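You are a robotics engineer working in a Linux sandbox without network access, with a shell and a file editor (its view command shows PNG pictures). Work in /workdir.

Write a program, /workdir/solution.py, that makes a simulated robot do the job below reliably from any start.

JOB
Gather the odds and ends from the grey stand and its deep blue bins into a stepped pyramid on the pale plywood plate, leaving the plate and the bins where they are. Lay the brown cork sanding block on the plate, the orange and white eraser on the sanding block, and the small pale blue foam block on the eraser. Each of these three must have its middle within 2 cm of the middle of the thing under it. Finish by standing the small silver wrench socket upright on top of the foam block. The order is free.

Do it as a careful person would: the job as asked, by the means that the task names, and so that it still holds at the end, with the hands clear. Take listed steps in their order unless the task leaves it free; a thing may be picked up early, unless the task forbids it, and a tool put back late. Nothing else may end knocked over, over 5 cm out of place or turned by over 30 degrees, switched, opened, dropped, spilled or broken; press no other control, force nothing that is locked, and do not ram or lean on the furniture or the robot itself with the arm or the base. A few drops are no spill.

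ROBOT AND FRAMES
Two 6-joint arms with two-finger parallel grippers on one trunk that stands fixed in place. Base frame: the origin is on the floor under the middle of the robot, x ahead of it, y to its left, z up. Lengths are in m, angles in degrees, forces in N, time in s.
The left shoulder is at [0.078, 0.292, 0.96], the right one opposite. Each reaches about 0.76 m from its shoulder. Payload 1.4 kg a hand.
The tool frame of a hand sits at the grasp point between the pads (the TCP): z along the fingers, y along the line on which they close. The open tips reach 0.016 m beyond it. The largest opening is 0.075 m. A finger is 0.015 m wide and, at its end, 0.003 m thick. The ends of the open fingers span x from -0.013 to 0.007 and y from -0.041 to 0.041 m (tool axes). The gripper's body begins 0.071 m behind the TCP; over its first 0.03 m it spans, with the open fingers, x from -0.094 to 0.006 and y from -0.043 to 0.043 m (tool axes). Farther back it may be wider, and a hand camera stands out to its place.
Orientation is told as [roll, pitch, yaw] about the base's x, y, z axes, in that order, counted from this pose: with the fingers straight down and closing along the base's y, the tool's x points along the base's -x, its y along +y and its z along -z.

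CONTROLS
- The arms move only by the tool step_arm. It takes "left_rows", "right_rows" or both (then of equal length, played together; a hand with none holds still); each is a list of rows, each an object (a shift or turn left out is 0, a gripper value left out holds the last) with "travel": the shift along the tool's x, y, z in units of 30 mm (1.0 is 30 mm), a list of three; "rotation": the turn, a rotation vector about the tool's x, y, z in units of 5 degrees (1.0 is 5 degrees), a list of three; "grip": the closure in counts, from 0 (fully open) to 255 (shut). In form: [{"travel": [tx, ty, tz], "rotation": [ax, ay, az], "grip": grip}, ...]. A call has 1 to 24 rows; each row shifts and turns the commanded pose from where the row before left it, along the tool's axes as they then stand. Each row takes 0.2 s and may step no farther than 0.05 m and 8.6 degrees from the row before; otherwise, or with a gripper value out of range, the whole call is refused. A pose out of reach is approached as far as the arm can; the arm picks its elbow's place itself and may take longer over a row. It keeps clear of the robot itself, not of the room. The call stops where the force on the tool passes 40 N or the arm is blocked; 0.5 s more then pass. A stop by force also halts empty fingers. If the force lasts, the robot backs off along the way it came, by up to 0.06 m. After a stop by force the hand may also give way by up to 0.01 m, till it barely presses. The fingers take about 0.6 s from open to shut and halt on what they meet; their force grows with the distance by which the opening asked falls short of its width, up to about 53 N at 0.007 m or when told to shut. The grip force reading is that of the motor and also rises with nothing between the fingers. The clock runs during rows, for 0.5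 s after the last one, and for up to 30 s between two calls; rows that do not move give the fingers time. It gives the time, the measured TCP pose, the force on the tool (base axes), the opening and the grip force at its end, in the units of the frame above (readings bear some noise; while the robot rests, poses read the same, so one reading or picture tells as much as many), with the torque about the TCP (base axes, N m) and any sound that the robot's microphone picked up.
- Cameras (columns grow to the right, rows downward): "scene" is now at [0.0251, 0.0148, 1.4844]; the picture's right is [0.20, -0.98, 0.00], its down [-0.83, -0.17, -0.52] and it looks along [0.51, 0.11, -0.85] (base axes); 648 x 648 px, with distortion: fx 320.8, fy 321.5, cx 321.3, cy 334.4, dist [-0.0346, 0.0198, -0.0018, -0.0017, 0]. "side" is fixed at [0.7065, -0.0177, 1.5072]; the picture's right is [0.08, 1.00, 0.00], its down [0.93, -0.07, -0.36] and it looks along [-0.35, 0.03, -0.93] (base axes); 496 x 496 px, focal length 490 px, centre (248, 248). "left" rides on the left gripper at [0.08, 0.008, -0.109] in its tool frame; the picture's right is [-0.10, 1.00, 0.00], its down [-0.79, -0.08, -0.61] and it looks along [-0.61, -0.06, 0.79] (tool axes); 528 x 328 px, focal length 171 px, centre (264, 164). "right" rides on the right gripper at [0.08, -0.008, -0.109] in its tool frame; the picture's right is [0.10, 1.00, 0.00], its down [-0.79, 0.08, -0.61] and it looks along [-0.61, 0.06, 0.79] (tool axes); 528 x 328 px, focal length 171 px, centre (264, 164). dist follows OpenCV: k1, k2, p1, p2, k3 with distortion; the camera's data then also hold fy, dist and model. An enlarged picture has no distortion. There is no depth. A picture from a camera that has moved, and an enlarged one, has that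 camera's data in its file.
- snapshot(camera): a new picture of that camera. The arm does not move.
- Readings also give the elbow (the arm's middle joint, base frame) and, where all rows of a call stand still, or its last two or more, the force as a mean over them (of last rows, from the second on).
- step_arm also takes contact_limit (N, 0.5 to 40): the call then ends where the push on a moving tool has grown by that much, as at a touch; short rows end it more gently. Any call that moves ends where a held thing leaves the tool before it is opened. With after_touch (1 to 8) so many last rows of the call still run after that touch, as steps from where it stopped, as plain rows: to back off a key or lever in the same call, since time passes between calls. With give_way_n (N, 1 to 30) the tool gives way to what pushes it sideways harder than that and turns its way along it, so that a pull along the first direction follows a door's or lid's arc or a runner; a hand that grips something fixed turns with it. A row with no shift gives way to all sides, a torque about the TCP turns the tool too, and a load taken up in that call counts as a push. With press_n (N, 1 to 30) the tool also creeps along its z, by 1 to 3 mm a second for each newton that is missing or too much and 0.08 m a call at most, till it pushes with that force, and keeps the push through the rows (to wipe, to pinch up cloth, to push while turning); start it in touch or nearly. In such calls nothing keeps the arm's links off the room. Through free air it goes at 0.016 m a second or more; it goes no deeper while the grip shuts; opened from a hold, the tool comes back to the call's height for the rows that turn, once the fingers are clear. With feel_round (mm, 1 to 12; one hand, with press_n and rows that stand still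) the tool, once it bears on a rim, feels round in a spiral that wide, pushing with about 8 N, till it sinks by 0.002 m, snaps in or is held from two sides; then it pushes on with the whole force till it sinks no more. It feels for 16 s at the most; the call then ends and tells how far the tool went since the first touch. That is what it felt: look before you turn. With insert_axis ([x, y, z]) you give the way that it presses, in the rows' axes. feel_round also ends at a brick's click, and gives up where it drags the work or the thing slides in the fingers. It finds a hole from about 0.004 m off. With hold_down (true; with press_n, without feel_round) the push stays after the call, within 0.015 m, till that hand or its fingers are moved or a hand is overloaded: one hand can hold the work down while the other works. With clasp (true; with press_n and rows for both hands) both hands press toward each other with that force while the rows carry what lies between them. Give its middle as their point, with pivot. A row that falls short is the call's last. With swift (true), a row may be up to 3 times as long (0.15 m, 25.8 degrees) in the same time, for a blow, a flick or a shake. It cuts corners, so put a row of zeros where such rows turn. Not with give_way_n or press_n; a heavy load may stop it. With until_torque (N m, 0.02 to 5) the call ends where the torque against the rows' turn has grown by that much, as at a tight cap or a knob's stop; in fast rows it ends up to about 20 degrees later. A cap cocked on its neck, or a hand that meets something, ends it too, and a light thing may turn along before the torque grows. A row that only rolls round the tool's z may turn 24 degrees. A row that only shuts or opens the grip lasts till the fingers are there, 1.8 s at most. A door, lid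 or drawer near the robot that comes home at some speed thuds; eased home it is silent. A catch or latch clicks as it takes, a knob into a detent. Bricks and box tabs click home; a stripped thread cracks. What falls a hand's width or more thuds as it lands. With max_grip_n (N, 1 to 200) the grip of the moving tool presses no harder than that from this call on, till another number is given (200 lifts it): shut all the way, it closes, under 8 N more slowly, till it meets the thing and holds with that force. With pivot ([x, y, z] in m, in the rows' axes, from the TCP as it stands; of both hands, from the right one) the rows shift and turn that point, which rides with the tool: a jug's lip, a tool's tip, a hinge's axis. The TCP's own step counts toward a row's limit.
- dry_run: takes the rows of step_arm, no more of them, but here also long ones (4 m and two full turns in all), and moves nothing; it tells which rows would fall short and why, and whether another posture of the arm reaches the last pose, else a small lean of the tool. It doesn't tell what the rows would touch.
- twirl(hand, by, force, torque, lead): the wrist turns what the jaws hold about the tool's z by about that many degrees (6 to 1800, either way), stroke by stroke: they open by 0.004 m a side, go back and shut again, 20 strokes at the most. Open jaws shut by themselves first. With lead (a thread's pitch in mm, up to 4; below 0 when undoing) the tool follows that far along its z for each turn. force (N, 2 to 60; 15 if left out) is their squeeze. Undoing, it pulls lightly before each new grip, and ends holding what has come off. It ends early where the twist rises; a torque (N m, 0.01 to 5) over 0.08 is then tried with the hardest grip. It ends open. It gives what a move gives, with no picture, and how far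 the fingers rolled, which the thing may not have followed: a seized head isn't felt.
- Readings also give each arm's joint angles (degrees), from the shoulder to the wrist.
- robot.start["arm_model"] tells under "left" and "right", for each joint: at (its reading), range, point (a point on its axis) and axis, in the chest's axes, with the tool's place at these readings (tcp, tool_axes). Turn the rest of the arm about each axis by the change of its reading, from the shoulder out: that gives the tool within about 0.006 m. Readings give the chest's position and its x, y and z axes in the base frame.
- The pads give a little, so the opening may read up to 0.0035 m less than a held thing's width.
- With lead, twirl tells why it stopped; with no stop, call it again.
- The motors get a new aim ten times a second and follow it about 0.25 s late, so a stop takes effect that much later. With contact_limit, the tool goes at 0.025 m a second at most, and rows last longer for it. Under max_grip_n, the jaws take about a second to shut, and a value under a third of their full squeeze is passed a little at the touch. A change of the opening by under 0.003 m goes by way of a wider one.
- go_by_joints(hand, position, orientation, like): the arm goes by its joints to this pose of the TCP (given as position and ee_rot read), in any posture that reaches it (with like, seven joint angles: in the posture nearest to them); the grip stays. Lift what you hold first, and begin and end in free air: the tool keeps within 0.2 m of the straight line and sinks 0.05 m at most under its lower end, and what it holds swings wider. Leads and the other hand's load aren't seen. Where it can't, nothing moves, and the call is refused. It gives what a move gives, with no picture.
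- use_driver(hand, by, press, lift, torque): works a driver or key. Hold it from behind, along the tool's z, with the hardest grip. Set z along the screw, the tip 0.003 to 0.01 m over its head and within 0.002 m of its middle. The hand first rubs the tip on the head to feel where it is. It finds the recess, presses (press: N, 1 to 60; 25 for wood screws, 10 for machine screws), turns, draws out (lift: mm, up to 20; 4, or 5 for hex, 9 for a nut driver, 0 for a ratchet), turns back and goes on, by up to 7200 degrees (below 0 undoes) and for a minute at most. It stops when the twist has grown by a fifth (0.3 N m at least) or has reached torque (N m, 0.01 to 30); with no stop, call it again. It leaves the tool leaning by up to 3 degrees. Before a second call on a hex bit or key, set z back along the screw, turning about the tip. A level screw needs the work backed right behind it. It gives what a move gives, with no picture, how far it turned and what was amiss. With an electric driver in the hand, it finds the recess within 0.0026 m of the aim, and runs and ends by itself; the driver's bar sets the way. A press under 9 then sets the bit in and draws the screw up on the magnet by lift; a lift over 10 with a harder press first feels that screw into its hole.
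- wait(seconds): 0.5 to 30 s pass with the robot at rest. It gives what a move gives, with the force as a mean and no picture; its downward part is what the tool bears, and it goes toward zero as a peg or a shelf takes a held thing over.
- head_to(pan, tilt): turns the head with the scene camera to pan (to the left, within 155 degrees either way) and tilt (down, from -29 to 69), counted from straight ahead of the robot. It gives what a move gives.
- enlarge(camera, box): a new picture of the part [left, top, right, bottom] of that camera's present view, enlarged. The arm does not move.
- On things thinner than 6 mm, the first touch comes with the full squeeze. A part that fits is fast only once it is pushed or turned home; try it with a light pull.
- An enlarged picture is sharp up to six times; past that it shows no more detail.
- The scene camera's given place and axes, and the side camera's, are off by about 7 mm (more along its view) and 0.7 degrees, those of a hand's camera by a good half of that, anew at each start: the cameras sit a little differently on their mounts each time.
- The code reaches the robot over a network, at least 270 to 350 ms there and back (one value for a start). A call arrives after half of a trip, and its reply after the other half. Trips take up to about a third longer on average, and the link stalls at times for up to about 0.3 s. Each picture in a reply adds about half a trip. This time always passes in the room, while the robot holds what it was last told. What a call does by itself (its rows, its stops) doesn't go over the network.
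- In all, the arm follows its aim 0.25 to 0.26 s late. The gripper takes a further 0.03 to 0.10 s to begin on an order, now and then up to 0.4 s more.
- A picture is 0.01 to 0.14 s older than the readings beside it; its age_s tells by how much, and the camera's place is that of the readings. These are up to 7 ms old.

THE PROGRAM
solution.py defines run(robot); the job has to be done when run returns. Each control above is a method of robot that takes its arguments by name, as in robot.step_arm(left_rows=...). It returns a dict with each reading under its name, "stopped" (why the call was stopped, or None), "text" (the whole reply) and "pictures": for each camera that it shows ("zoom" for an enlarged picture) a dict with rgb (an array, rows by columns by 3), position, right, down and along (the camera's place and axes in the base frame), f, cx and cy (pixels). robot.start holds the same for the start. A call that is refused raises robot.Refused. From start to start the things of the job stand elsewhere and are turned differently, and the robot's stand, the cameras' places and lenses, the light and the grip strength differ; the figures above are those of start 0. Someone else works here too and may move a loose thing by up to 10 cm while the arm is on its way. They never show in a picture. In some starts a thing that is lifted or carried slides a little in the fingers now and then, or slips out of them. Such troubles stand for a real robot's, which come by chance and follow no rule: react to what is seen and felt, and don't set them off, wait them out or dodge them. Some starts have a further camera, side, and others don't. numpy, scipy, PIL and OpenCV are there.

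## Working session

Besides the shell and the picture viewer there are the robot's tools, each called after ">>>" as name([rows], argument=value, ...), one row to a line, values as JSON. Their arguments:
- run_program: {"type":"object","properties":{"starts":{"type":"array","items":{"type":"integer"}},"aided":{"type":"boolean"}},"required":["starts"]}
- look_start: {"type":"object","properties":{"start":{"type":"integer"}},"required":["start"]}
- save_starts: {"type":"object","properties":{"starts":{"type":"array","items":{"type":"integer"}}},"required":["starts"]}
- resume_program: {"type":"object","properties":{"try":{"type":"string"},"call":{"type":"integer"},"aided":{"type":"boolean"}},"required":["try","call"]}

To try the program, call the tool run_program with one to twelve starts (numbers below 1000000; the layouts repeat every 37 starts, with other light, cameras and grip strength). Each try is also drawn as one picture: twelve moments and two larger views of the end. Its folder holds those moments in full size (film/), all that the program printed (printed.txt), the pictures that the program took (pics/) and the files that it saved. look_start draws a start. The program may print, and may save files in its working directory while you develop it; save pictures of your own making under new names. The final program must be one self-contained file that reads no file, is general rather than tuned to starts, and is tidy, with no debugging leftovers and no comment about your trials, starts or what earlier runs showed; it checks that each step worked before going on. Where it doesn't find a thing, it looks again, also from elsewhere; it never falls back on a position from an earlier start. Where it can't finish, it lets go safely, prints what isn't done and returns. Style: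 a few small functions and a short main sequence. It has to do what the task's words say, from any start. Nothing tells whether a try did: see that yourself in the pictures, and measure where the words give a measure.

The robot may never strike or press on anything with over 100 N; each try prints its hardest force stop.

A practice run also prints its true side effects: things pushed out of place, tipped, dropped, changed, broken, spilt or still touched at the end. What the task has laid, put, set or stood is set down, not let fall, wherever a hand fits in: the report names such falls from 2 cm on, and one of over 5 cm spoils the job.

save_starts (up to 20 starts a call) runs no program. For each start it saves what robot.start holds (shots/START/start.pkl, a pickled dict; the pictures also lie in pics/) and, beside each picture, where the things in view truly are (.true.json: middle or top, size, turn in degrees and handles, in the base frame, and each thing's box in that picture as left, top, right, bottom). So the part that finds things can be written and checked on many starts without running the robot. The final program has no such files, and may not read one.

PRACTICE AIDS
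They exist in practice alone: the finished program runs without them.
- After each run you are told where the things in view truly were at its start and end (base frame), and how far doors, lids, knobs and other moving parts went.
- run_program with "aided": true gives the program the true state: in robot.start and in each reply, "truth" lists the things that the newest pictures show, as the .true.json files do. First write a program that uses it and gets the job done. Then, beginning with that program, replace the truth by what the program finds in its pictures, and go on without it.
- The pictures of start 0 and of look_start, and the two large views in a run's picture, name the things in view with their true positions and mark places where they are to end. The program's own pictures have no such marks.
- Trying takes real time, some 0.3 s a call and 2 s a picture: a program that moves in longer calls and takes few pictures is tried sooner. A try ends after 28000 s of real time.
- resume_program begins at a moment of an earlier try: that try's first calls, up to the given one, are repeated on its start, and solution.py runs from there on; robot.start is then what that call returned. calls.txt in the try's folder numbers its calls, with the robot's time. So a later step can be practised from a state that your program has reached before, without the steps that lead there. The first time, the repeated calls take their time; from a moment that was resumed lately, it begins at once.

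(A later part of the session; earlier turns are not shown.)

```bash
cd /workdir; cat src/c_arm.py
```

```text
# ---------------------------------------------------------------- arms and cameras

class Linkage:
    """Kinematics of one arm in degrees: a yaw, three pitches, a yaw and a roll."""
    AXES = (2, 1, 1, 1, 2, 0)
    LEAST_BEND = 7.0

    def __init__(self, start, hand):
        model, joints = start["arm_model"][hand], [0, 1, 3, 4, 5, 6]
        points, axes, ranges, at = (np.array(model[key])[joints] for key in ("point", "axis", "range", "at"))
        chest = pose_of(start["chest position"], np.transpose(start["chest axes"]))
        points, axes = apply(chest, points), unit(axes @ chest[:3, :3].T)
        tool = chest @ pose_of(model["tcp"], np.transpose(model["tool_axes"]))
        wrist = points[4] + axes[4] * ((points[5] - points[4]) @ axes[4])
        self.base = np.r_[points[0, :2], points[1, 2]]
        self.links = np.r_[0, length(np.diff([self.base, *points[1:4], wrist], axis=0)), 0]
        self.to_tool = pose_of(axes=about(1, 90)) @ pose_of((tool[:3, 3] - wrist) @ tool[:3, :3])
        angles = self.angles(tool)
        signs = np.sign((self.motions(angles)[3:].T * axes).sum(1))
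        self.limits = np.sort(angles[:, None] + signs[:, None] * (ranges - at[:, None]), 1)
        self.limits[2, 0] = max(self.limits[2, 0], self.LEAST_BEND)

    def frames(self, angles):
        steps = [pose_of((link, 0, 0), about(axis, angles[..., k]))
                 for k, (link, axis) in enumerate(zip(self.links, self.AXES))]
        return list(itertools.accumulate([pose_of(self.base)] + steps, np.matmul))[1:]

    def pose(self, angles):
        return self.frames(angles)[-1] @ self.to_tool

    def motions(self, angles):
        """The tool's twist for one degree of each joint, as columns."""
        frames, tool = self.frames(angles), self.pose(angles)[:3, 3]
        axes = np.array([frame[:3, axis] for frame, axis in zip(frames, self.AXES)])
        return np.radians(np.hstack([np.cross(axes, [tool - frame[:3, 3] for frame in frames]), axes])).T

    def angles(self, pose):
        """Joint angles for tool poses; the elbow comes out straight where one is out of reach."""
        _, offset, upper, fore, short, _ = self.links
        wrist = pose @ np.linalg.inv(self.to_tool)
        x, y, z = (wrist[..., k, 3] - self.base[k] for k in range(3))
        yaw = np.arctan2(y, x)
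        local = about(2, -np.degrees(yaw)) @ wrist[..., :3, :3]
        pitch = np.pi / 2 - np.arctan2(local[..., 0, 0], -local[..., 2, 0])
        out, down = np.hypot(x, y) - offset - short * np.cos(pitch), -z - short * np.sin(pitch)
        bend = np.arccos(np.clip((out ** 2 + down ** 2 - upper ** 2 - fore ** 2) / (2 * upper * fore), -1, 1))
        shoulder = np.arctan2(down, out) - np.arctan2(fore * np.sin(bend), upper + fore * np.cos(bend))
        return np.degrees(np.stack([yaw, shoulder, bend, pitch - shoulder - bend,
                                    np.arcsin(np.clip(local[..., 1, 0], -1, 1)),
                                    np.arctan2(-local[..., 1, 2], local[..., 1, 1])], -1))

    def margin(self, angles):
        """Degrees to the nearest limit. The wrist must also stay ahead of the trunk or above it."""
        wrist = self.frames(angles)[3][..., :3, 3] - TRUNK[1]
        return np.minimum(300 * np.maximum(wrist[..., 0] - 0.049, wrist[..., 2]),
                          np.minimum(angles - self.limits[:, 0], self.limits[:, 1] - angles).min(-1))


class Unknown:
    """Six numbers that the pictures reveal bit by bit."""

    def __init__(self):
        self.value = np.zeros(6)

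    def correct(self, change):
        self.value = self.value + change


class Belief:
    """Kalman filter over the things' poses and the robot's errors, six numbers to a part."""

    def __init__(self):
        self.slots, self.covariance = {}, np.zeros((0, 0))

    def loosen(self, part, covariance, keep=1.0):
        """Adds doubt about a part, after keeping only so much of its former error."""
        if part not in self.slots:
            self.slots[part] = slice(len(self.covariance), len(self.covariance) + 6)
            self.covariance = np.pad(self.covariance, (0, 6))
        slot = self.slots[part]
        self.covariance[slot] *= keep
        self.covariance[:, slot] *= keep
        self.covariance[slot, slot] += covariance

    def matrix(self, links):
        matrix = np.zeros((6, len(self.covariance)))
        for part, link in links.items():
            matrix[:, self.slots[part]] = link
        return matrix

    def doubt(self, links):
        """Covariance of a twist that depends on the parts through the matrices in `links`."""
        return self.matrix(links) @ self.covariance @ self.matrix(links).T

    def update(self, links, prior, found):
        shared = self.covariance @ self.matrix(links).T
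        change = shared @ np.linalg.solve(prior, found.twist)
        gain = found.information @ np.linalg.inv(np.eye(6) + prior @ found.information)
        self.covariance = self.covariance - shared @ (gain + gain.T) @ shared.T / 2
        for part, slot in self.slots.items():
            part.correct(change[slot])


def enlarged(robot, camera, pose, points):
    """An enlarged picture of the part of a camera's view that holds these points."""
    picture = robot.start["pictures"][camera]
    pixels, (rows, columns) = View(picture, pose).pixels(points), picture["rgb"].shape[:2]
    half = int(np.clip(np.ptp(pixels, axis=0).max() / 2, rows / 12, rows // 2))
    x, y = np.clip((pixels.min(0) + pixels.max(0)) / 2, half, (columns - half, rows - half)).astype(int).tolist()
    return robot.enlarge(camera=camera, box=[x - half, y - half, x + half, y + half])["pictures"]["zoom"]


class Head:
    """The head camera."""

    def __init__(self, robot, belief):
        self.robot, self.error, self.white = robot, Unknown(), None
        belief.loosen(self.error, spread(0.007, 0.009, 0.6, 0.6))

    def camera(self):
        return nudged(camera_pose(self.robot.start["pictures"]["scene"]), self.error.value)

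    def camera_errors(self):
        return {self.error: np.eye(6)}

    def close_up(self, points):
        view = View(enlarged(self.robot, "scene", self.camera(), points), self.camera())
        self.white = view.balance(points.mean(0), self.white)
        return view


class Arm:
    """One arm: where it truly is, and how to get it to a true pose in spite of its friction."""
    FRICTION = np.array([0.23, 0.85, 0.4, 0.3, 0.27, 0.27])  # degrees that a joint stops short
    STRETCH = np.array([0, -0.5, 1, -0.5, 0, 0])  # a motion that a nearly straight arm reads poorly
    DRIFT = spread(0.0025, 0.0025, 0.5, 0.5)  # the part of its error that changes with posture

    def __init__(self, robot, hand, belief):
        self.robot, self.hand, self.belief = robot, hand, belief
        self.side = 1 if hand == "left" else -1
        self.linkage = Linkage(robot.start, hand)
        self.offsets, self.drift = Unknown(), Unknown()
        self.read(robot.start)
        self.aim = self.angles
        self.ways, self.friction, self.sag = np.zeros(6), self.FRICTION, np.zeros(6)
        self.held, self.shut, self.white, self.mount_known, self.snags = None, False, None, False, []
        picture = robot.start["pictures"][hand]
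        self.mount = np.linalg.inv(self.linkage.pose(self.angles)) @ camera_pose(picture)
        self.view(picture, WORK_AREA.mean(0))
        self.forget_errors()

    def forget_errors(self):
        """The joints' offsets tilt the hand by degrees but shift the fingertips only a little."""
        places = pose_of(grid((0.35, 0.55), [0.15 * self.side], [0.65]), FINGERS_DOWN)
        shifts = np.vstack([self.linkage.motions(angles)[:3] for angles in self.linkage.angles(places)])
        information = np.diag(np.array([1.0, 2.0, 3.0, 4.0, 2.0, 2.0]) ** -2) + shifts.T @ shifts / 0.009 ** 2
        for part, covariance in ((self.offsets, np.linalg.inv(information)), (self.drift, self.DRIFT)):
            part.value = np.zeros(6)
            self.belief.loosen(part, covariance, keep=0.0)

    def read(self, reply):
        self.reading = {"position": reply[self.hand + "_position"], "orientation": reply[self.hand + "_ee_rot"],
                        "like": reply[self.hand + "_joint angles"]}
        axes = Rotation.from_euler("xyz", self.reading["orientation"], degrees=True).as_matrix() @ FINGERS_DOWN
        self.angles = self.linkage.angles(pose_of(self.reading["position"], axes))
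        self.opening = reply[self.hand + "_grip_width"]

    def pose_at(self, angles):
        """The tool's true pose at these joint readings."""
        return nudged(self.linkage.pose(angles + self.offsets.value), self.drift.value)

    def angles_for(self, pose):
        return self.linkage.angles(nudged(pose, -self.drift.value)) - self.offsets.value

    def margin(self, pose):
        """Degrees between the joints and their limits at true poses; a nearly straight elbow's count for less."""
        angles = self.angles_for(pose)
        spare = angles[..., 2] + min(self.offsets.value[2], 0) - Linkage.LEAST_BEND
        return np.minimum(self.linkage.margin(angles), np.minimum(spare, abs(spare) * (abs(spare) + 14) / 62))

    def pose(self):
        return self.pose_at(self.angles)

    def camera(self):
        return self.pose() @ self.mount

    def camera_errors(self):
        to_camera = lever(self.pose()[:3, :3] @ self.mount[:3, 3])
        return {self.offsets: to_camera @ self.linkage.motions(self.angles + self.offsets.value), self.drift: to_camera}

    def view(self, picture, spot):
        """The hand camera's picture in the tool frame. The open fingers tell how the camera sits."""
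        view = View(picture, self.camera())
        self.white = view.balance(spot, self.white)
        view.pose, fingers = self.mount, Fingers(self.opening, pose_of())
        if not self.mount_known and self.opening > WIDEST - 0.002 and view.focal < 250:
            link = -lever(-view.eye)
            found = fit(view, fingers, [], link @ spread(0.0035, 0.0035, 0.4, 0.4) @ link.T)
            self.mount_known = found.strength > 0.55
            if self.mount_known:
                view.pose = self.mount = nudged(self.mount, np.linalg.solve(link, found.twist))
        for finger in fingers.corners:
            view.mask(finger[:, :4].reshape(-1, 3))
            view.mask(finger[:, 3:].reshape(-1, 3))
        view.mask(grid((-0.094, 0.007), (-0.05, 0.05), (-0.058, -0.16)))
        return view

    def close_up(self, points):
        view = self.view(enlarged(self.robot, self.hand, self.camera(), points), points.mean(0))
        self.hide_load(view)
        return view

    def hide_load(self, view):
        """Masks the held thing in a view in the tool frame, and takes that view into the base frame."""
        if self.held:
            view.mask(apply(self.held.pose, grid(*[(-1, 1)] * 3) * self.held.half))
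        view.pose = self.camera()

    def step(self, rows, **options):
        """Plays rows. Gives why the robot stopped early, if it did."""
        for first in range(0, len(rows), 24):
            before = self.angles
            reply = self.robot.step_arm(**{self.hand + "_rows": rows[first:first + 24]}, **options)
            self.read(reply)
            keep = np.exp(-np.abs(self.angles - before).max() / 50)
            self.drift.value *= keep
            self.belief.loosen(self.drift, (1 - keep ** 2) * self.DRIFT, keep)
            if reply["stopped"]:
                self.aim = self.angles + self.sag
                return reply["stopped"]
            if "travel" in rows[0] and "out of reach" in reply["text"]:
                return self.give_in("out of reach")
        return None

    def give_in(self, reason):
        """Makes the pose at which the arm has stuck its commanded one. Passes the reason on."""
        self.aim = self.angles
        with contextlib.suppress(self.robot.Refused):
            self.read(self.robot.go_by_joints(hand=self.hand, **self.reading))
        return reason

    def rows_along(self, aims, pace):
        """Rows through these joint angles at `pace` metres a row; slower with a stretched arm, which would swing."""
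        poses = self.linkage.pose(aims)
        twists = twist_between(poses[:-1], poses[1:])
        bending = np.abs(np.diff(aims[:, 2])) * ramp(aims[1:, 2], 75, 40)
        effort = np.max([length(twists[:, :3]) / pace, length(twists[:, 3:]) / 0.125, bending / (100 * pace)], 0)
        effort = np.r_[0, effort.cumsum()]
        marks = np.linspace(0, effort[-1], int(effort[-1]) + 2)
        poses = self.linkage.pose(np.stack([np.interp(marks, effort, joint) for joint in aims.T], 1))
        return [{"travel": (step[:3, 3] / 0.03).tolist(),
                 "rotation": np.degrees(turn_vector(step[:3, :3]) / 5).tolist()}
                for step in np.linalg.inv(poses[:-1]) @ poses[1:]]

    def follow(self, path, pace=0.03, free=True):
        """Moves through joint readings. Each joint is led by its friction, learnt in free air."""
        aims = [self.aim]
        for before, angles in zip([self.angles, *path], path):
            self.ways = np.clip(self.ways + (angles - before) / 0.08, -1, 1)
            aims.append(np.clip(angles + self.ways * self.friction + self.sag, *(self.linkage.limits + (-3, 0)).T))
        self.aim = aims[-1]
        stopped = self.step(self.rows_along(np.array(aims), pace) + [{}])
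        goal = self.pose_at(path[-1])
        if free and not stopped and length((goal - self.pose())[:3, 3]) > 0.03:
            stopped = self.give_in("held up")
        if stopped:
            if not self.has_lost_load():
                self.snags.append(goal)
            raise Trouble(f"the {self.hand} arm stopped: {stopped}")
        miss = path[-1] - self.angles
        miss -= ramp(self.angles[2], 35, 15) * miss[2] * self.STRETCH
        if free and np.abs(miss).max() < 2.5:
            self.sag = self.sag + 0.5 * miss
            self.friction = np.clip(self.friction + 0.2 * miss * self.ways, 0.3 * self.FRICTION, 1.6 * self.FRICTION)

    def move(self, goal, pace=0.015, free=True):
        """Straight to a true pose."""
        path = straight(self.pose(), goal)
        if self.margin(path[-1]) < -2:
            raise Trouble(f"the {self.hand} arm cannot reach there")
        self.follow(self.angles_for(path[1:]), pace, free)

    def settle(self, goal, tolerance, free=True):
        """Corrects until the tool is within `tolerance` of the goal sideways, twice that in height."""
        for _ in range(4):
            if length((self.pose() - goal)[:3, 3] * (1, 1, 0.5)) < tolerance:
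                break
            self.move(goal, free=free)

    def dread(self, poses):
        """Cost of poses that are like those which the hand has failed to get to."""
        cost = np.zeros(poses.shape[:-2])
        for snag in self.snags:
            apart = length((poses - snag)[..., :2, 3]) / 0.04, length(length((poses - snag)[..., :3, :3])) / 0.5
            cost += 2.5 * np.exp(-np.hypot(*apart) ** 2)
        return cost

    def has_lost_load(self):
        return self.held is not None and (self.opening < self.held.half.min() or not self.shut)

    def grip(self, opening, force=200):
        self.shut = opening == 0
        stopped = self.step([{"grip": round(255 * (1 - opening / WIDEST))}, {}], max_grip_n=force)
        if stopped:
            raise Trouble(f"the {self.hand} fingers stopped: {stopped}")
```

```bash
cd /workdir; cat src/d_cell.py
```

```text
# ---------------------------------------------------------------- seeing the work

SIDES = np.array([np.eye(3), about(0, 180), about(0, 90), about(0, -90), about(1, 90), about(1, -90)])
RESTS = {"bin": [0], "plate": [0], "block": [0, 2], "eraser": [0, 2], "foam": [0, 2, 4], "socket": [0, 2]}
RESTING = spread(0.02, 0.0003, 0.2, 8.0)  # doubt about a thing just found lying flat
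# How a held thing may have moved: slide, swing, doubts about shift, swing and skew, and how readily that is believed.
SEATS = [(0.0, 0.0, 0.0015, 0.04, 0.015, 0.13),  # not at all
         (0.0, 0.0, 0.0035, 0.03, 0.015, 0.03),  # shifted
         *[(0.006, swing, 0.0015, 0.04, 0.015, 0.0) for swing in (-0.16, 0.0, 0.16)],  # slid down and swung
         (0.003, 0.0, 0.006, 0.15, 0.12, -0.1),  # askew
         (0.016, 0.0, 0.0015, 0.08, 0.015, 0.0)]  # slid to the very tips (for the socket only)


def rests_on(thing, support):
    return abs(thing.foot - support.top) < 0.004 and support.covers(thing.middle)


class Cell:
    """The robot and what it knows of the things on the stand."""

    def __init__(self, robot):
        self.robot, self.belief = robot, Belief()
        self.head = Head(robot, self.belief)
        self.arms = [Arm(robot, hand, self.belief) for hand in ("left", "right")]
        self.things, self.bins, self.stand, self.lost_at = {}, [], None, []
        self.handled = set()  # kinds that may have fallen on another side

    def others(self, thing=None):
        return [other for other in [*self.things.values(), *self.bins] if other is not thing]

    def boxes(self, but=None, grow=0.0):
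        return [box for other in [*self.others(), self.stand] if other not in (but, None) for box in other.boxes(grow)]

    def screens(self, thing):
        """The boxes that may hide a thing; what it lies on does not."""
        return [(pose, half) for pose, half in self.boxes(self.things.get(thing.kind, thing), 0.001)
                if pose[2, 3] + np.abs(pose[2, :3]) @ half > thing.foot + 0.006]

    def bounds(self):
        """Boxes for what hems the work in."""
        return placed(pose_of(), [BELOW, TRUNK]) + (placed(self.stand.pose, [RACK, WALL]) if self.stand else [])

    def enter(self, thing, covariance):
        self.belief.loosen(thing, covariance, keep=0.0)
        if thing.kind == "bin":
            self.bins.append(thing)
        else:
            self.things[thing.kind] = thing

    def forget(self, thing):
        if thing.kind == "bin":
            self.bins.remove(thing)
        else:
            self.things.pop(thing.kind, None)

    def lose(self, thing):
        """Forgets a thing and notes where to look for it first."""
        self.forget(thing)
        spot = thing.middle
        for other in self.bins:
            if other.covers(thing.middle):
                self.belief.loosen(other, spread(0.006, 0.0003, 0.2, 2.0))
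                spot = other.middle
        if all(length((spot - other)[:2]) > 0.06 for other in self.lost_at):
            self.lost_at.append(spot)

    def load_on(self, thing):
        return [other for other in self.things.values() if rests_on(other, thing)]

    def doubt_stack(self):
        """Allows for the things on the plate having been nudged, the uppermost and the narrow most of all."""
        for thing in self.others(self.things.get("plate")):
            if thing.kind != "bin" and thing.foot > STAND_TOP + 0.008:
                share = 1.0 if not self.load_on(thing) else 0.5 if thing.kind == "eraser" else 0.08
                self.belief.loosen(thing, share * spread(0.004, 0.0002, 0.1, 4.0))

    def ground(self, kind, points):
        """The height of what a thing of this kind would lie on at these points."""
        height = np.full(points.shape[:-1], STAND_TOP)
        if kind == "bin":
            return height
        for other in self.bins + [self.things[lower] for lower in STACK[:STACK.index(kind)] if lower in self.things]:
            top = STAND_TOP + BIN_FLOOR if other.kind == "bin" else other.top
            height = np.where(other.covers(points), np.maximum(height, top), height)
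        return height


def is_good(found, least=1.0):
    return found.contrast > 0.3 * least and found.strength > 0.3 * least


def merit(found):
    return min(found.contrast, 1.0) + 2 * found.strength


def expectation(cell, source, thing):
    """How the thing's place in a camera's view depends on what is unknown, and the doubt about it."""
    offset = thing.middle - source.camera()[:3, 3]
    links = {part: -lever(offset) @ link for part, link in source.camera_errors().items()}
    links[thing] = np.eye(6)
    return links, cell.belief.doubt(links) + spread(0.0007, 0.0007, 0.3, 0.4)


def observe(cell, source, view, thing, least=1.0):
    """Looks for a thing where it is believed to be and learns from it. Tells if it was there."""
    view.pose = source.camera()
    links, prior = expectation(cell, source, thing)
    found = fit(view, thing, cell.screens(thing), prior)
    if not is_good(found, least) or found.twist @ np.linalg.solve(prior, found.twist) > 40:
        return False
    cell.belief.update(links, prior, found)
    view.pose = source.camera()
    return True


def doubt_posture(cell, arm, view, thing):
    """Allows for a larger error of the arm where that fits the thing's edges clearly better."""
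    links, prior = expectation(cell, arm, thing)
    extra = spread(0.005, 0.005, 2.0, 1.0)
    tight, loose = (fit(view, thing, cell.screens(thing), doubt)
                    for doubt in (prior, prior + links[arm.drift] @ extra @ links[arm.drift].T))
    if loose.contrast > 0.8 and loose.strength > max(0.55, tight.strength + (0.035 if thing.kind == "block" else 0.06)):
        cell.belief.loosen(arm.drift, extra)


def share_in_view(cell, view, thing, margin=0.004):
    """How much of the thing's own colour, and of its surroundings, shows even if the screens are a bit higher."""
    screens = [(raised(pose, margin), half) for pose, half in cell.screens(thing)]
    return min(in_view(view, points, screens).mean() for points in thing.marks(view.eye, thing.pose, 0.001))


def likely_spots(cell, view, model, area):
    """Places in an area for the thing's middle at which the picture has its colour."""
    spacing = np.clip(0.2 * np.median(model.half), 0.002, 0.008)
    spots = grid(*(np.arange(low, high, spacing) for low, high in area.T), [0])
    spots = spots[cell.stand.covers(spots, 0.02)] if cell.stand else spots
    spots[:, 2] = cell.ground(model.kind, spots) + model.extent(UP)
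    if model.kind == "socket":
        return socket_spots(cell, view, model, spots)
    near = cv2.dilate(np.nan_to_num(view.likeness(model.colour)[..., 0]), np.ones((9, 9)))
    return spots[sample(near, view.pixels(spots)) > 0.5]


def socket_spots(cell, view, model, spots):
    """The free spots that stand out most from a ring round them, but for those in a bin that is none of ours."""
    lift, rim, most = (model.half[2], 0.0088, 30) if model.colour == "hole" else (0.0, 0.028, 300)

    def ring(colour, radius, count):
        offsets = radius * about(2, np.arange(count) * 360 / count)[:, :, 0] + lift * UP
        return sample(view.likeness(colour), view.pixels(spots[:, None] + offsets))[..., 0]

    def relief(count):
        middle = ring(model.colour, 0.0025, 4).mean(1, keepdims=True)
        return np.sort(middle - ring(model.colour, rim, count), 1)[:, 0 if lift else count // 3]

    spots = spots[relief(4) > 0.2]
    if not len(spots):
        return spots
    foreign = np.nan_to_num(ring("bin", 0.02, 12)).mean(1) > 0.4
    for other in cell.bins:
        foreign &= ~other.covers(spots, 0.05)
    free = distance_to(cell.boxes(), np.float32(spots + 0.003 * UP)) > 0.006
    scores = np.where(free & ~foreign & ~hidden_by(cell.boxes(), view.eye, spots + lift * UP), relief(12), 0)
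    best = np.argsort(-scores)[:most]
    return spots[best[scores[best] > 0.2]]


def candidates(cell, view, kind, area, rest):
    """The poses within an area, resting on the side `rest`, that best match the picture's colours."""
    model = make_thing(kind, pose_of(axes=rest))
    spots = likely_spots(cell, view, model, area)
    if not len(spots):
        return []
    yaws = [0] if model.colour == "hole" else np.arange(0, 360 if kind == "eraser" else 180, 15)
    scores, centre = [], spots.mean(0)
    for yaw in yaws:
        marks = model.marks(view.eye, pose_of(centre, about(2, yaw) @ rest), 1.5 / view.scale(centre))
        marks = [points[::len(points) // 36 + 1] - centre for points in marks]
        scores.append(view.contrast(model.colour, *(view.pixels(spots[:, None] + points) for points in marks)))
    best, poses = np.max(scores, 0), []
    for _ in range(6):
        index = np.argmax(best)
        if best[index] > 0.25:
            poses.append(pose_of(spots[index], about(2, yaws[np.argmax(scores, 0)[index]]) @ rest))
        best[length(spots - spots[index]) < min(model.half[1] + 0.005, 0.04)] = 0
    turns = {"bin": (0, 180), "glint": range(0, 180, 30)}.get(model.colour, [0])
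    return [pose_of(pose[:3, 3], about(2, yaw) @ pose[:3, :3]) for pose in poses for yaw in turns]


def search(cell, view, kind, area):
    """What in an area may be a thing of this kind, the best first."""
    finds, rests = [], RESTS[kind] if kind in cell.handled else [0]
    for pose in [pose for rest in SIDES[rests] for pose in candidates(cell, view, kind, area, rest)]:
        thing = make_thing(kind, pose)
        for _ in range(2):
            found = fit(view, thing, cell.screens(thing), spread(0.006, 0.003, 0.5, 8.0))
            thing.correct(found.twist * (1, 1, 0, 0, 0, 1))
        thing.pose[2, 3] += cell.ground(kind, thing.middle) - thing.foot
        taken = kind == "bin" and any(other.covers(thing.middle, 0.06) for other in cell.bins)
        if is_good(found) and not taken and (kind != "socket" or share_in_view(cell, view, thing) > 0.6):
            thing.merit = merit(found) - (0.22 if kind == "foam" else 0.06) * (abs(pose[2, 2]) < 0.5)
            finds.append(thing)
    return sorted(finds, key=lambda thing: -thing.merit)


def tell_faces(source, block):
    """Finds the top of a block on edge: the cork is speckled, the sandpaper round its underside smooth."""
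    view = source.close_up(corners(around(block.middle, 0.09)))
    edge = np.sign(block.pose[2, 1]) * block.half[1]
    strips = [apply(block.pose, grid(np.arange(-0.04, 0.04, 0.002), [edge], [z])) for z in (0.009, -0.009)]
    top, underside = (np.median(np.abs(np.diff(sample(view.logs[..., 1], view.pixels(strip))))) for strip in strips)
    if top < underside:
        block.pose = block.pose @ pose_of(axes=about(0, 180))


def locate(cell, source, view, kind, area):
    """Finds a thing in a picture and takes it into the belief. Tells if it was found."""
    view.pose = source.camera()
    finds = search(cell, view, kind, area)
    for _ in range(3):
        if finds:
            best, spot = finds[:1], finds[0].middle
            finds = [other for other in finds if length(other.middle - spot) > 0.02]
            if max(SIZES[kind]) < 0.08:
                view = source.close_up(corners(around(spot, 0.06)))
                best = search(cell, view, kind, around(spot, 0.025))[:1]
            for thing in best:
                cell.enter(thing, RESTING)
                if observe(cell, source, view, thing, 1.45 if thing.colour == "hole" else 1.3):
                    if kind == "block" and thing.on_edge:
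                        tell_faces(source, thing)
                    return True
                cell.forget(thing)
    return False


def locate_stand(cell, view):
    """The bins stand in a row along the stand, which tells where to look for its corner."""
    cell.stand = Stand(cell.bins)
    cell.belief.loosen(cell.stand, spread(0.035, 0.0003, 0.1, 2.0))
    observe(cell, cell.head, view, cell.stand, 0.7)


def corners(area):
    return grid(*area.T, [STAND_TOP])


def around(point, reach):
    return point[:2] + np.array([[-reach], [reach]])


def refit_held(arm, view):
    """Finds how the held thing now sits between the fingers."""
    down, fits = -arm.pose()[2, :3] * (1, 0, 1), []
    for slide, swing, play, sway, skew, bonus in SEATS if arm.held.kind == "socket" else SEATS[:-1]:
        thing = make_thing(arm.held.kind, nudged(arm.held.pose, np.r_[slide * down, 0, swing, 0]))
        doubts = np.array([play, 0.0005, play, skew, sway, skew])
        found = fit(view, thing, [], np.diag(doubts ** 2))
        if is_good(found, 1.3):
            score = found.strength + 0.3 * min(found.contrast, 1) + bonus - 0.01 * length(found.twist / doubts) ** 2
            fits.append((score, nudged(thing.pose, found.twist)))
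    if fits:
        arm.held.pose = max(fits, key=lambda item: item[0])[1]


def has_moved(cell, arm, view, thing):
    """Whether the picture shows the thing clearly better somewhere else."""
    here = fit(view, thing, cell.screens(thing), expectation(cell, arm, thing)[1])
    if merit(here) > 2.1:
        if length(here.twist[:2]) > 0.03:
            cell.belief.loosen(thing, spread(0.04, 0.0, 0.0, 3.0))  # lest the arm be blamed for the whole shift
        return False
    return any(length(other.middle - thing.middle) > 0.03 and other.merit > max(1.94, merit(here) + 0.34)
               for other in search(cell, view, thing.kind, around(thing.middle, 0.11)))


def is_amiss(cell, source, view, thing):
    """Whether a thing that was not made out is truly gone from its place, or only half hidden."""
    share = share_in_view(cell, view, thing, 0.01)
    if share > 0.6:
        cell.belief.loosen(thing, spread(0.008, 0.001, 1.0, 8.0))
        return not observe(cell, source, view, thing, 1.2)
    return share > 0.3 and colour_fit(view, thing, cell.screens(thing), spread(0.002, 0.002, 0.5, 2.0))[1] < 0.25


def look(cell, arm, wanted=None):
    """Takes a hand camera picture and learns from all it shows. The wanted thing must not be amiss."""
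    picture = cell.robot.snapshot(camera=arm.hand)["pictures"][arm.hand]
    view = arm.view(picture, cell.things["plate"].middle if "plate" in cell.things else WORK_AREA.mean(0))
    if arm.held:
        refit_held(arm, view)
    arm.hide_load(view)
    if wanted and wanted.kind in ("block", "eraser", "foam") and share_in_view(cell, view, wanted) > 0.4:
        doubt_posture(cell, arm, view, wanted)
        if not cell.load_on(wanted) and has_moved(cell, arm, view, wanted):
            cell.lose(wanted)
            raise Trouble(f"the {wanted.kind} has been moved")
    seen, unseen = [], []
    nearest_first = sorted(cell.others(), key=lambda other: length(other.middle - view.eye))
    for thing in sorted(nearest_first, key=lambda other: (other is not wanted, other.kind == "bin")):
        if view.scale(thing.middle) > 400 and share_in_view(cell, view, thing) > 0.25:
            least = 1.0 if thing is wanted else 1.75 if thing.kind == "eraser" else 1.3
            (seen if observe(cell, arm, view, thing, least) else unseen).append(thing)
    if wanted in unseen and is_amiss(cell, arm, view, wanted):
        for thing in sorted(unseen, key=lambda other: -other.top):
            loose = thing.kind != "bin" and not cell.load_on(thing)
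            if thing is wanted or (loose and is_amiss(cell, arm, view, thing)):
                cell.lose(thing)
        if not seen and (wanted.kind == "plate" or len(unseen) > 2):
            arm.forget_errors()
        raise Trouble(f"the {wanted.kind} is not where it was")
    return view
```

>>> run_program(starts=[129,130,131,132,133,134,135,136,137,138,139,140], aided=false)

```text
start 129: the program ran to its end; ended at 212 s after 107 calls; force stops 0; side effects: none; picture: runs/043_start129/film.png
truly, at the start (base frame, m): sanding block middle [0.672, -0.076, 0.615], turned 180.0 degrees; plywood hatch blank middle [0.311, -0.061, 0.606], turned -42.0 degrees; eraser middle [0.337, 0.169, 0.61], turned 180.0 degrees; foam offcut middle [0.507, 0.149, 0.615], turned 180.0 degrees; wrench socket middle [0.506, -0.124, 0.614], turned 9.0 degrees; tubing bin middle [0.337, 0.169, 0.662], turned 180.0 degrees; spares bin middle [0.507, 0.169, 0.662], turned 180.0 degrees; blue parts bin middle [0.736, 0.174, 0.637], turned -169.0 degrees; spanner middle [0.738, 0.159, 0.608], turned -92.0 degrees; maroon dust sheet middle [0.247, 0.501, 0.67], its own corners [[0.571, 0.532, 0.372], [-0.058, 0.516, 0.382], [-0.092, 0.474, 0.484], [0.566, 0.474, 0.492]], 7% lying open
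truly, at the end (base frame, m): sanding block middle [0.31, -0.06, 0.627], turned -57.0 degrees; plywood hatch blank middle [0.311, -0.061, 0.606], turned -42.0 degrees; eraser middle [0.311, -0.06, 0.648], turned 123.0 degrees; foam offcut middle [0.31, -0.06, 0.664], turned 121.0 degrees; wrench socket middle [0.313, -0.057, 0.689], turned 10.0 degrees
The stack stands.

start 130: the program ran to its end; ended at 272 s after 122 calls; force stops 0; side effects: none; picture: runs/043_start130/film.png
truly, at the start (base frame, m): sanding block middle [0.687, -0.048, 0.615], turned 180.0 degrees; plywood hatch blank middle [0.504, -0.012, 0.606], turned -136.0 degrees; eraser middle [0.387, 0.284, 0.61], turned 180.0 degrees; foam offcut middle [0.557, 0.264, 0.615], turned 180.0 degrees; wrench socket middle [0.427, -0.126, 0.614], turned 167.0 degrees; tubing bin middle [0.387, 0.284, 0.662], turned 180.0 degrees; spares bin middle [0.557, 0.284, 0.662], turned 180.0 degrees; maroon dust sheet middle [0.297, 0.501, 0.67], its own corners [[0.621, 0.532, 0.372], [-0.008, 0.516, 0.382], [-0.042, 0.474, 0.484], [0.616, 0.474, 0.492]], 7% lying open
truly, at the end (base frame, m): sanding block middle [0.503, -0.014, 0.627], turned -137.0 degrees; plywood hatch blank middle [0.504, -0.012, 0.606], turned -136.0 degrees; eraser middle [0.503, -0.016, 0.648], turned 162.0 degrees; foam offcut middle [0.5, -0.015, 0.664], turned 176.0 degrees; wrench socket middle [0.501, -0.015, 0.689], turned 98.0 degrees; tubing bin middle [0.387, 0.284, 0.662], turned 180.0 degrees
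The stack stands.

start 131: the program ran to its end; ended at 204 s after 108 calls; force stops 0; side effects: none; picture: runs/043_start131/film.png
truly, at the start (base frame, m): sanding block middle [0.702, 0.077, 0.615], turned 180.0 degrees; plywood hatch blank middle [0.409, -0.107, 0.606], turned 103.0 degrees; eraser middle [0.337, 0.247, 0.61], turned 180.0 degrees; foam offcut middle [0.507, 0.227, 0.615], turned 180.0 degrees; wrench socket middle [0.52, -0.131, 0.614], turned 25.0 degrees; tubing bin middle [0.337, 0.247, 0.662], turned 180.0 degrees; spares bin middle [0.507, 0.247, 0.662], turned 180.0 degrees; maroon dust sheet middle [0.247, 0.501, 0.67], its own corners [[0.571, 0.532, 0.372], [-0.058, 0.516, 0.382], [-0.092, 0.474, 0.484], [0.566, 0.474, 0.492]], 7% lying open; blue parts bin middle [0.736, 0.252, 0.637], turned -169.0 degrees
truly, at the end (base frame, m): sanding block middle [0.409, -0.109, 0.627], turned 101.0 degrees; plywood hatch blank middle [0.409, -0.107, 0.606], turned 103.0 degrees; eraser middle [0.41, -0.106, 0.648], turned 101.0 degrees; foam offcut middle [0.41, -0.106, 0.664], turned -78.0 degrees; wrench socket middle [0.409, -0.107, 0.689], turned 43.0 degrees; tubing bin middle [0.337, 0.247, 0.662], turned 180.0 degrees
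The stack stands.

start 132: the program ran to its end; ended at 251 s after 124 calls; force stops 0; side effects: none; picture: runs/043_start132/film.png
truly, at the start (base frame, m): sanding block middle [0.612, -0.142, 0.615], turned 180.0 degrees; plywood hatch blank middle [0.408, -0.049, 0.606], turned 170.0 degrees; eraser middle [0.387, 0.158, 0.61], turned 180.0 degrees; foam offcut middle [0.557, 0.138, 0.615], turned 180.0 degrees; wrench socket middle [0.381, -0.189, 0.614], turned 27.0 degrees; tubing bin middle [0.387, 0.158, 0.662], turned 180.0 degrees; spares bin middle [0.557, 0.158, 0.662], turned 180.0 degrees; maroon dust sheet middle [0.297, 0.501, 0.67], its own corners [[0.621, 0.532, 0.372], [-0.008, 0.516, 0.382], [-0.042, 0.474, 0.484], [0.616, 0.474, 0.492]], 7% lying open
truly, at the end (base frame, m): sanding block middle [0.411, -0.05, 0.627], turned 171.0 degrees; plywood hatch blank middle [0.408, -0.049, 0.606], turned 170.0 degrees; eraser middle [0.413, -0.052, 0.648], turned 170.0 degrees; foam offcut middle [0.413, -0.055, 0.664], turned 169.0 degrees; wrench socket middle [0.414, -0.055, 0.689], turned 30.0 degrees
the right arm stopped: stopped in row 9 (right hand): the held thing left the tool; the commanded pose is now the measured one
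the block has slipped out of the fingers
the block has been moved
The stack stands.

start 133: the program ran to its end; ended at 195 s after 106 calls; force stops 0; side effects: none; picture: runs/043_start133/film.png
truly, at the start (base frame, m): sanding block middle [0.664, -0.076, 0.615], turned 180.0 degrees; plywood hatch blank middle [0.415, -0.003, 0.606], turned 124.0 degrees; eraser middle [0.337, 0.236, 0.61], turned 180.0 degrees; foam offcut middle [0.507, 0.216, 0.615], turned 180.0 degrees; wrench socket middle [0.427, -0.188, 0.614], turned 173.0 degrees; tubing bin middle [0.337, 0.236, 0.662], turned 180.0 degrees; spares bin middle [0.507, 0.236, 0.662], turned 180.0 degrees; maroon dust sheet middle [0.247, 0.501, 0.67], its own corners [[0.571, 0.532, 0.372], [-0.058, 0.516, 0.382], [-0.092, 0.474, 0.484], [0.566, 0.474, 0.492]], 7% lying open; blue parts bin middle [0.736, 0.241, 0.637], turned -169.0 degrees; spanner middle [0.738, 0.226, 0.608], turned -92.0 degrees
truly, at the end (base frame, m): sanding block middle [0.415, -0.003, 0.627], turned -56.0 degrees; plywood hatch blank middle [0.415, -0.003, 0.606], turned 124.0 degrees; eraser middle [0.416, -0.005, 0.648], turned 124.0 degrees; foam offcut middle [0.415, -0.006, 0.664], turned 123.0 degrees; wrench socket middle [0.415, -0.007, 0.689], turned 172.0 degrees; tubing bin middle [0.337, 0.236, 0.662], turned 180.0 degrees
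The stack stands.

start 134: the program ran to its end; ended at 220 s after 117 calls; force stops 0; side effects: none; picture: runs/043_start134/film.png
truly, at the start (base frame, m): sanding block middle [0.627, -0.003, 0.615], turned 180.0 degrees; plywood hatch blank middle [0.404, -0.07, 0.606], turned 163.0 degrees; eraser middle [0.387, 0.21, 0.61], turned 180.0 degrees; foam offcut middle [0.557, 0.19, 0.615], turned 180.0 degrees; wrench socket middle [0.551, -0.18, 0.614], turned -140.0 degrees; tubing bin middle [0.387, 0.21, 0.662], turned 180.0 degrees; spares bin middle [0.557, 0.21, 0.662], turned 180.0 degrees; maroon dust sheet middle [0.296, 0.452, 0.67], its own corners [[0.617, 0.487, 0.369], [-0.013, 0.472, 0.391], [-0.036, 0.439, 0.469], [0.619, 0.422, 0.493]], 8% lying open
truly, at the end (base frame, m): sanding block middle [0.404, -0.071, 0.627], turned 164.0 degrees; plywood hatch blank middle [0.404, -0.07, 0.606], turned 163.0 degrees; eraser middle [0.404, -0.071, 0.648], turned 164.0 degrees; foam offcut middle [0.401, -0.069, 0.664], turned 149.0 degrees; wrench socket middle [0.404, -0.07, 0.689], turned -134.0 degrees
The stack stands.

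start 135: the program ran to its end; ended at 393 s after 170 calls; force stops 0; side effects: none; picture: runs/043_start135/film.png
truly, at the start (base frame, m): sanding block middle [0.667, 0.155, 0.615], turned 180.0 degrees; plywood hatch blank middle [0.402, 0.112, 0.606], turned 155.0 degrees; eraser middle [0.387, 0.328, 0.61], turned 180.0 degrees; foam offcut middle [0.557, 0.308, 0.615], turned 180.0 degrees; wrench socket middle [0.523, -0.105, 0.614], turned -150.0 degrees; tubing bin middle [0.387, 0.328, 0.662], turned 180.0 degrees; maroon dust sheet middle [0.297, 0.501, 0.67], its own corners [[0.621, 0.532, 0.372], [-0.008, 0.516, 0.382], [-0.042, 0.474, 0.484], [0.616, 0.474, 0.492]], 7% lying open; spares bin middle [0.557, 0.328, 0.662], turned 180.0 degrees
truly, at the end (base frame, m): sanding block middle [0.403, 0.11, 0.627], turned -131.0 degrees; plywood hatch blank middle [0.402, 0.112, 0.606], turned 155.0 degrees; eraser middle [0.403, 0.108, 0.648], turned -132.0 degrees; foam offcut middle [0.406, 0.108, 0.664], turned 48.0 degrees; wrench socket middle [0.408, 0.104, 0.689], turned -115.0 degrees; tubing bin middle [0.387, 0.328, 0.662], turned 180.0 degrees
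the left arm stopped: stopped in row 7 (left hand): the held thing left the tool; the commanded pose is now the measured one
the block has slipped out of the fingers
the fingers did not get round the block
the fingers did not get round the block
The stack stands.

start 136: the program ran to its end; ended at 206 s after 94 calls; force stops 0; side effects: none; picture: runs/043_start136/film.png
truly, at the start (base frame, m): sanding block middle [0.602, -0.436, 0.615], turned 135.0 degrees; plywood hatch blank middle [0.34, -0.197, 0.606], turned 111.0 degrees; eraser middle [0.499, -0.048, 0.61], turned 135.0 degrees; foam offcut middle [0.605, -0.182, 0.615], turned 135.0 degrees; wrench socket middle [0.338, -0.379, 0.614], turned -105.0 degrees; tubing bin middle [0.499, -0.048, 0.662], turned 135.0 degrees; spares bin middle [0.619, -0.168, 0.662], turned 135.0 degrees
truly, at the end (base frame, m): sanding block middle [0.34, -0.199, 0.627], turned 126.0 degrees; plywood hatch blank middle [0.34, -0.197, 0.606], turned 111.0 degrees; eraser middle [0.341, -0.197, 0.648], turned 126.0 degrees; foam offcut middle [0.34, -0.198, 0.664], turned 125.0 degrees; wrench socket middle [0.34, -0.198, 0.689], turned -125.0 degrees
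The stack stands.

start 137: the program ran to its end; ended at 213 s after 107 calls; force stops 0; side effects: none; picture: runs/043_start137/film.png
truly, at the start (base frame, m): sanding block middle [0.69, -0.153, 0.615], turned 180.0 degrees; plywood hatch blank middle [0.496, -0.056, 0.606], turned 100.0 degrees; eraser middle [0.387, 0.169, 0.61], turned 180.0 degrees; foam offcut middle [0.557, 0.149, 0.615], turned 180.0 degrees; wrench socket middle [0.405, -0.182, 0.614], turned -94.0 degrees; tubing bin middle [0.387, 0.169, 0.662], turned 180.0 degrees; spares bin middle [0.557, 0.169, 0.662], turned 180.0 degrees; maroon dust sheet middle [0.297, 0.501, 0.67], its own corners [[0.621, 0.532, 0.372], [-0.008, 0.516, 0.382], [-0.042, 0.474, 0.484], [0.616, 0.474, 0.492]], 7% lying open
truly, at the end (base frame, m): sanding block middle [0.497, -0.055, 0.627], turned -79.0 degrees; plywood hatch blank middle [0.496, -0.056, 0.606], turned 100.0 degrees; eraser middle [0.504, -0.058, 0.648], turned 111.0 degrees; foam offcut middle [0.504, -0.059, 0.664], turned -85.0 degrees; wrench socket middle [0.507, -0.059, 0.689], turned -107.0 degrees
The stack stands.

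start 138: the program ran to its end; ended at 216 s after 103 calls; force stops 0; side effects: none; picture: runs/043_start138/film.png
truly, at the start (base frame, m): sanding block middle [0.673, -0.025, 0.615], turned 180.0 degrees; plywood hatch blank middle [0.511, -0.111, 0.606], turned -17.0 degrees; eraser middle [0.387, 0.24, 0.61], turned 180.0 degrees; foam offcut middle [0.557, 0.22, 0.615], turned 180.0 degrees; wrench socket middle [0.375, -0.057, 0.614], turned 88.0 degrees; tubing bin middle [0.387, 0.24, 0.662], turned 180.0 degrees; spares bin middle [0.557, 0.24, 0.662], turned 180.0 degrees; maroon dust sheet middle [0.297, 0.501, 0.67], its own corners [[0.621, 0.532, 0.372], [-0.008, 0.516, 0.382], [-0.042, 0.474, 0.484], [0.616, 0.474, 0.492]], 7% lying open; blue parts bin middle [0.786, 0.245, 0.637], turned -169.0 degrees; spanner middle [0.788, 0.23, 0.608], turned -92.0 degrees
truly, at the end (base frame, m): sanding block middle [0.51, -0.11, 0.627], turned 162.0 degrees; plywood hatch blank middle [0.511, -0.111, 0.606], turned -17.0 degrees; eraser middle [0.509, -0.111, 0.648], turned -124.0 degrees; foam offcut middle [0.512, -0.111, 0.664], turned -125.0 degrees; wrench socket middle [0.513, -0.111, 0.689], turned 72.0 degrees
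The stack stands.

start 139: the program ran to its end; ended at 203 s after 102 calls; force stops 0; side effects: none; picture: runs/043_start139/film.png
truly, at the start (base frame, m): sanding block middle [0.685, -0.042, 0.615], turned 180.0 degrees; plywood hatch blank middle [0.476, 0.067, 0.606], turned -29.0 degrees; eraser middle [0.387, 0.276, 0.61], turned 180.0 degrees; foam offcut middle [0.557, 0.256, 0.615], turned 180.0 degrees; wrench socket middle [0.437, -0.189, 0.614], turned 51.0 degrees; tubing bin middle [0.387, 0.276, 0.662], turned 180.0 degrees; spares bin middle [0.557, 0.276, 0.662], turned 180.0 degrees; maroon dust sheet middle [0.297, 0.501, 0.67], its own corners [[0.621, 0.532, 0.372], [-0.008, 0.516, 0.382], [-0.042, 0.474, 0.484], [0.616, 0.474, 0.492]], 7% lying open
truly, at the end (base frame, m): sanding block middle [0.476, 0.069, 0.627], turned -177.0 degrees; plywood hatch blank middle [0.476, 0.067, 0.606], turned -29.0 degrees; eraser middle [0.479, 0.069, 0.648], turned -178.0 degrees; foam offcut middle [0.479, 0.067, 0.664], turned 2.0 degrees; wrench socket middle [0.479, 0.067, 0.689], turned 76.0 degrees; tubing bin middle [0.387, 0.276, 0.662], turned 180.0 degrees
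The stack stands.

start 140: the program ran to its end; ended at 237 s after 131 calls; force stops 0; side effects: none; picture: runs/043_start140/film.png
truly, at the start (base frame, m): sanding block middle [0.563, -0.118, 0.615], turned 180.0 degrees; plywood hatch blank middle [0.384, -0.054, 0.606], turned -155.0 degrees; eraser middle [0.345, 0.15, 0.61], turned 180.0 degrees; foam offcut middle [0.515, 0.13, 0.615], turned 180.0 degrees; wrench socket middle [0.372, -0.166, 0.614], turned -40.0 degrees; tubing bin middle [0.345, 0.15, 0.662], turned 180.0 degrees; spares bin middle [0.515, 0.15, 0.662], turned 180.0 degrees; maroon dust sheet middle [0.296, 0.452, 0.67], its own corners [[0.617, 0.487, 0.37], [-0.013, 0.472, 0.391], [-0.035, 0.443, 0.469], [0.619, 0.422, 0.493]], 7% lying open
truly, at the end (base frame, m): sanding block middle [0.382, -0.056, 0.627], turned -170.0 degrees; plywood hatch blank middle [0.384, -0.054, 0.606], turned -155.0 degrees; eraser middle [0.381, -0.056, 0.648], turned -170.0 degrees; foam offcut middle [0.381, -0.059, 0.664], turned -171.0 degrees; wrench socket middle [0.381, -0.059, 0.689], turned -47.0 degrees
the right arm stopped: stopped in row 1 (right hand): the held thing left the tool; the commanded pose is now the measured one
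the block has slipped out of the fingers
The stack stands.
```

```bash
cd /workdir; cat src/*.py | cmp - solution.py && echo "solution.py = final build"; cp solution.py final_v10.py
python - <<'E'
import numpy as np
# plate, block, eraser, foam, socket: true end positions as reported for run 043
R={129:[(.311,-.061),(.31,-.06),(.311,-.06),(.31,-.06),(.313,-.057)],
130:[(.504,-.012),(.503,-.014),(.503,-.016),(.5,-.015),(.501,-.015)],
131:[(.409,-.107),(.409,-.109),(.41,-.106),(.41,-.106),(.409,-.107)],
132:[(.408,-.049),(.411,-.05),(.413,-.052),(.413,-.055),(.414,-.055)],
133:[(.415,-.003),(.415,-.003),(.416,-.005),(.415,-.006),(.415,-.007)],
134:[(.404,-.07),(.404,-.071),(.404,-.071),(.401,-.069),(.404,-.07)],
135:[(.402,.112),(.403,.11),(.403,.108),(.406,.108),(.408,.104)],
136:[(.34,-.197),(.34,-.199),(.341,-.197),(.34,-.198),(.34,-.198)],
137:[(.496,-.056),(.497,-.055),(.504,-.058),(.504,-.059),(.507,-.059)],
138:[(.511,-.111),(.51,-.11),(.509,-.111),(.512,-.111),(.513,-.111)],
139:[(.476,.067),(.476,.069),(.479,.069),(.479,.067),(.479,.067)],
140:[(.384,-.054),(.382,-.056),(.381,-.056),(.381,-.059),(.381,-.059)]}
for s,p in R.items(): print(s, np.round(1000*np.linalg.norm(np.diff(p,axis=0),axis=1),1))
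E
ls runs/043_start135 runs/043_start135/film; grep -n "open(\|pickle\|truth\|import " solution.py; for s in 132 135 140; do echo == $s; cat runs/043_start$s/printed.txt | cut -c1-200; done
```

```text
solution.py = final build
129 [1.4 1.  1.  4.2]
130 [2.2 2.  3.2 1. ]
131 [2.  3.2 0.  1.4]
132 [3.2 2.8 3.  1. ]
133 [0.  2.2 1.4 1. ]
134 [1.  0.  3.6 3.2]
135 [2.2 2.  3.  4.5]
136 [2.  2.2 1.4 0. ]
137 [1.4 7.6 1.  3. ]
138 [1.4 1.4 3.  1. ]
139 [2. 3. 2. 0.]
140 [2.8 1.  3.  0. ]
runs/043_start135:
calls.txt
film
film.png
pics
printed.txt
solution.py

runs/043_start135/film:
00_0s.png
01_26s.png
02_46s.png
03_74s.png
04_95s.png
05_120s.png
06_143s.png
07_210s.png
08_248s.png
09_295s.png
10_351s.png
11_393s.png
6:import contextlib
7:import functools
8:import itertools
9:from collections import namedtuple
11:import cv2
12:import numpy as np
13:from scipy.spatial.transform import Rotation
== 132
the right arm stopped: stopped in row 9 (right hand): the held thing left the tool; the commanded pose is now the measured one
the block has slipped out of the fingers
the block has been moved
The stack stands.
== 135
the left arm stopped: stopped in row 7 (left hand): the held thing left the tool; the commanded pose is now the measured one
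the block has slipped out of the fingers
the fingers did not get round the block
the fingers did not get round the block
The stack stands.
== 140
the right arm stopped: stopped in row 1 (right hand): the held thing left the tool; the commanded pose is now the measured one
the block has slipped out of the fingers
The stack stands.
```

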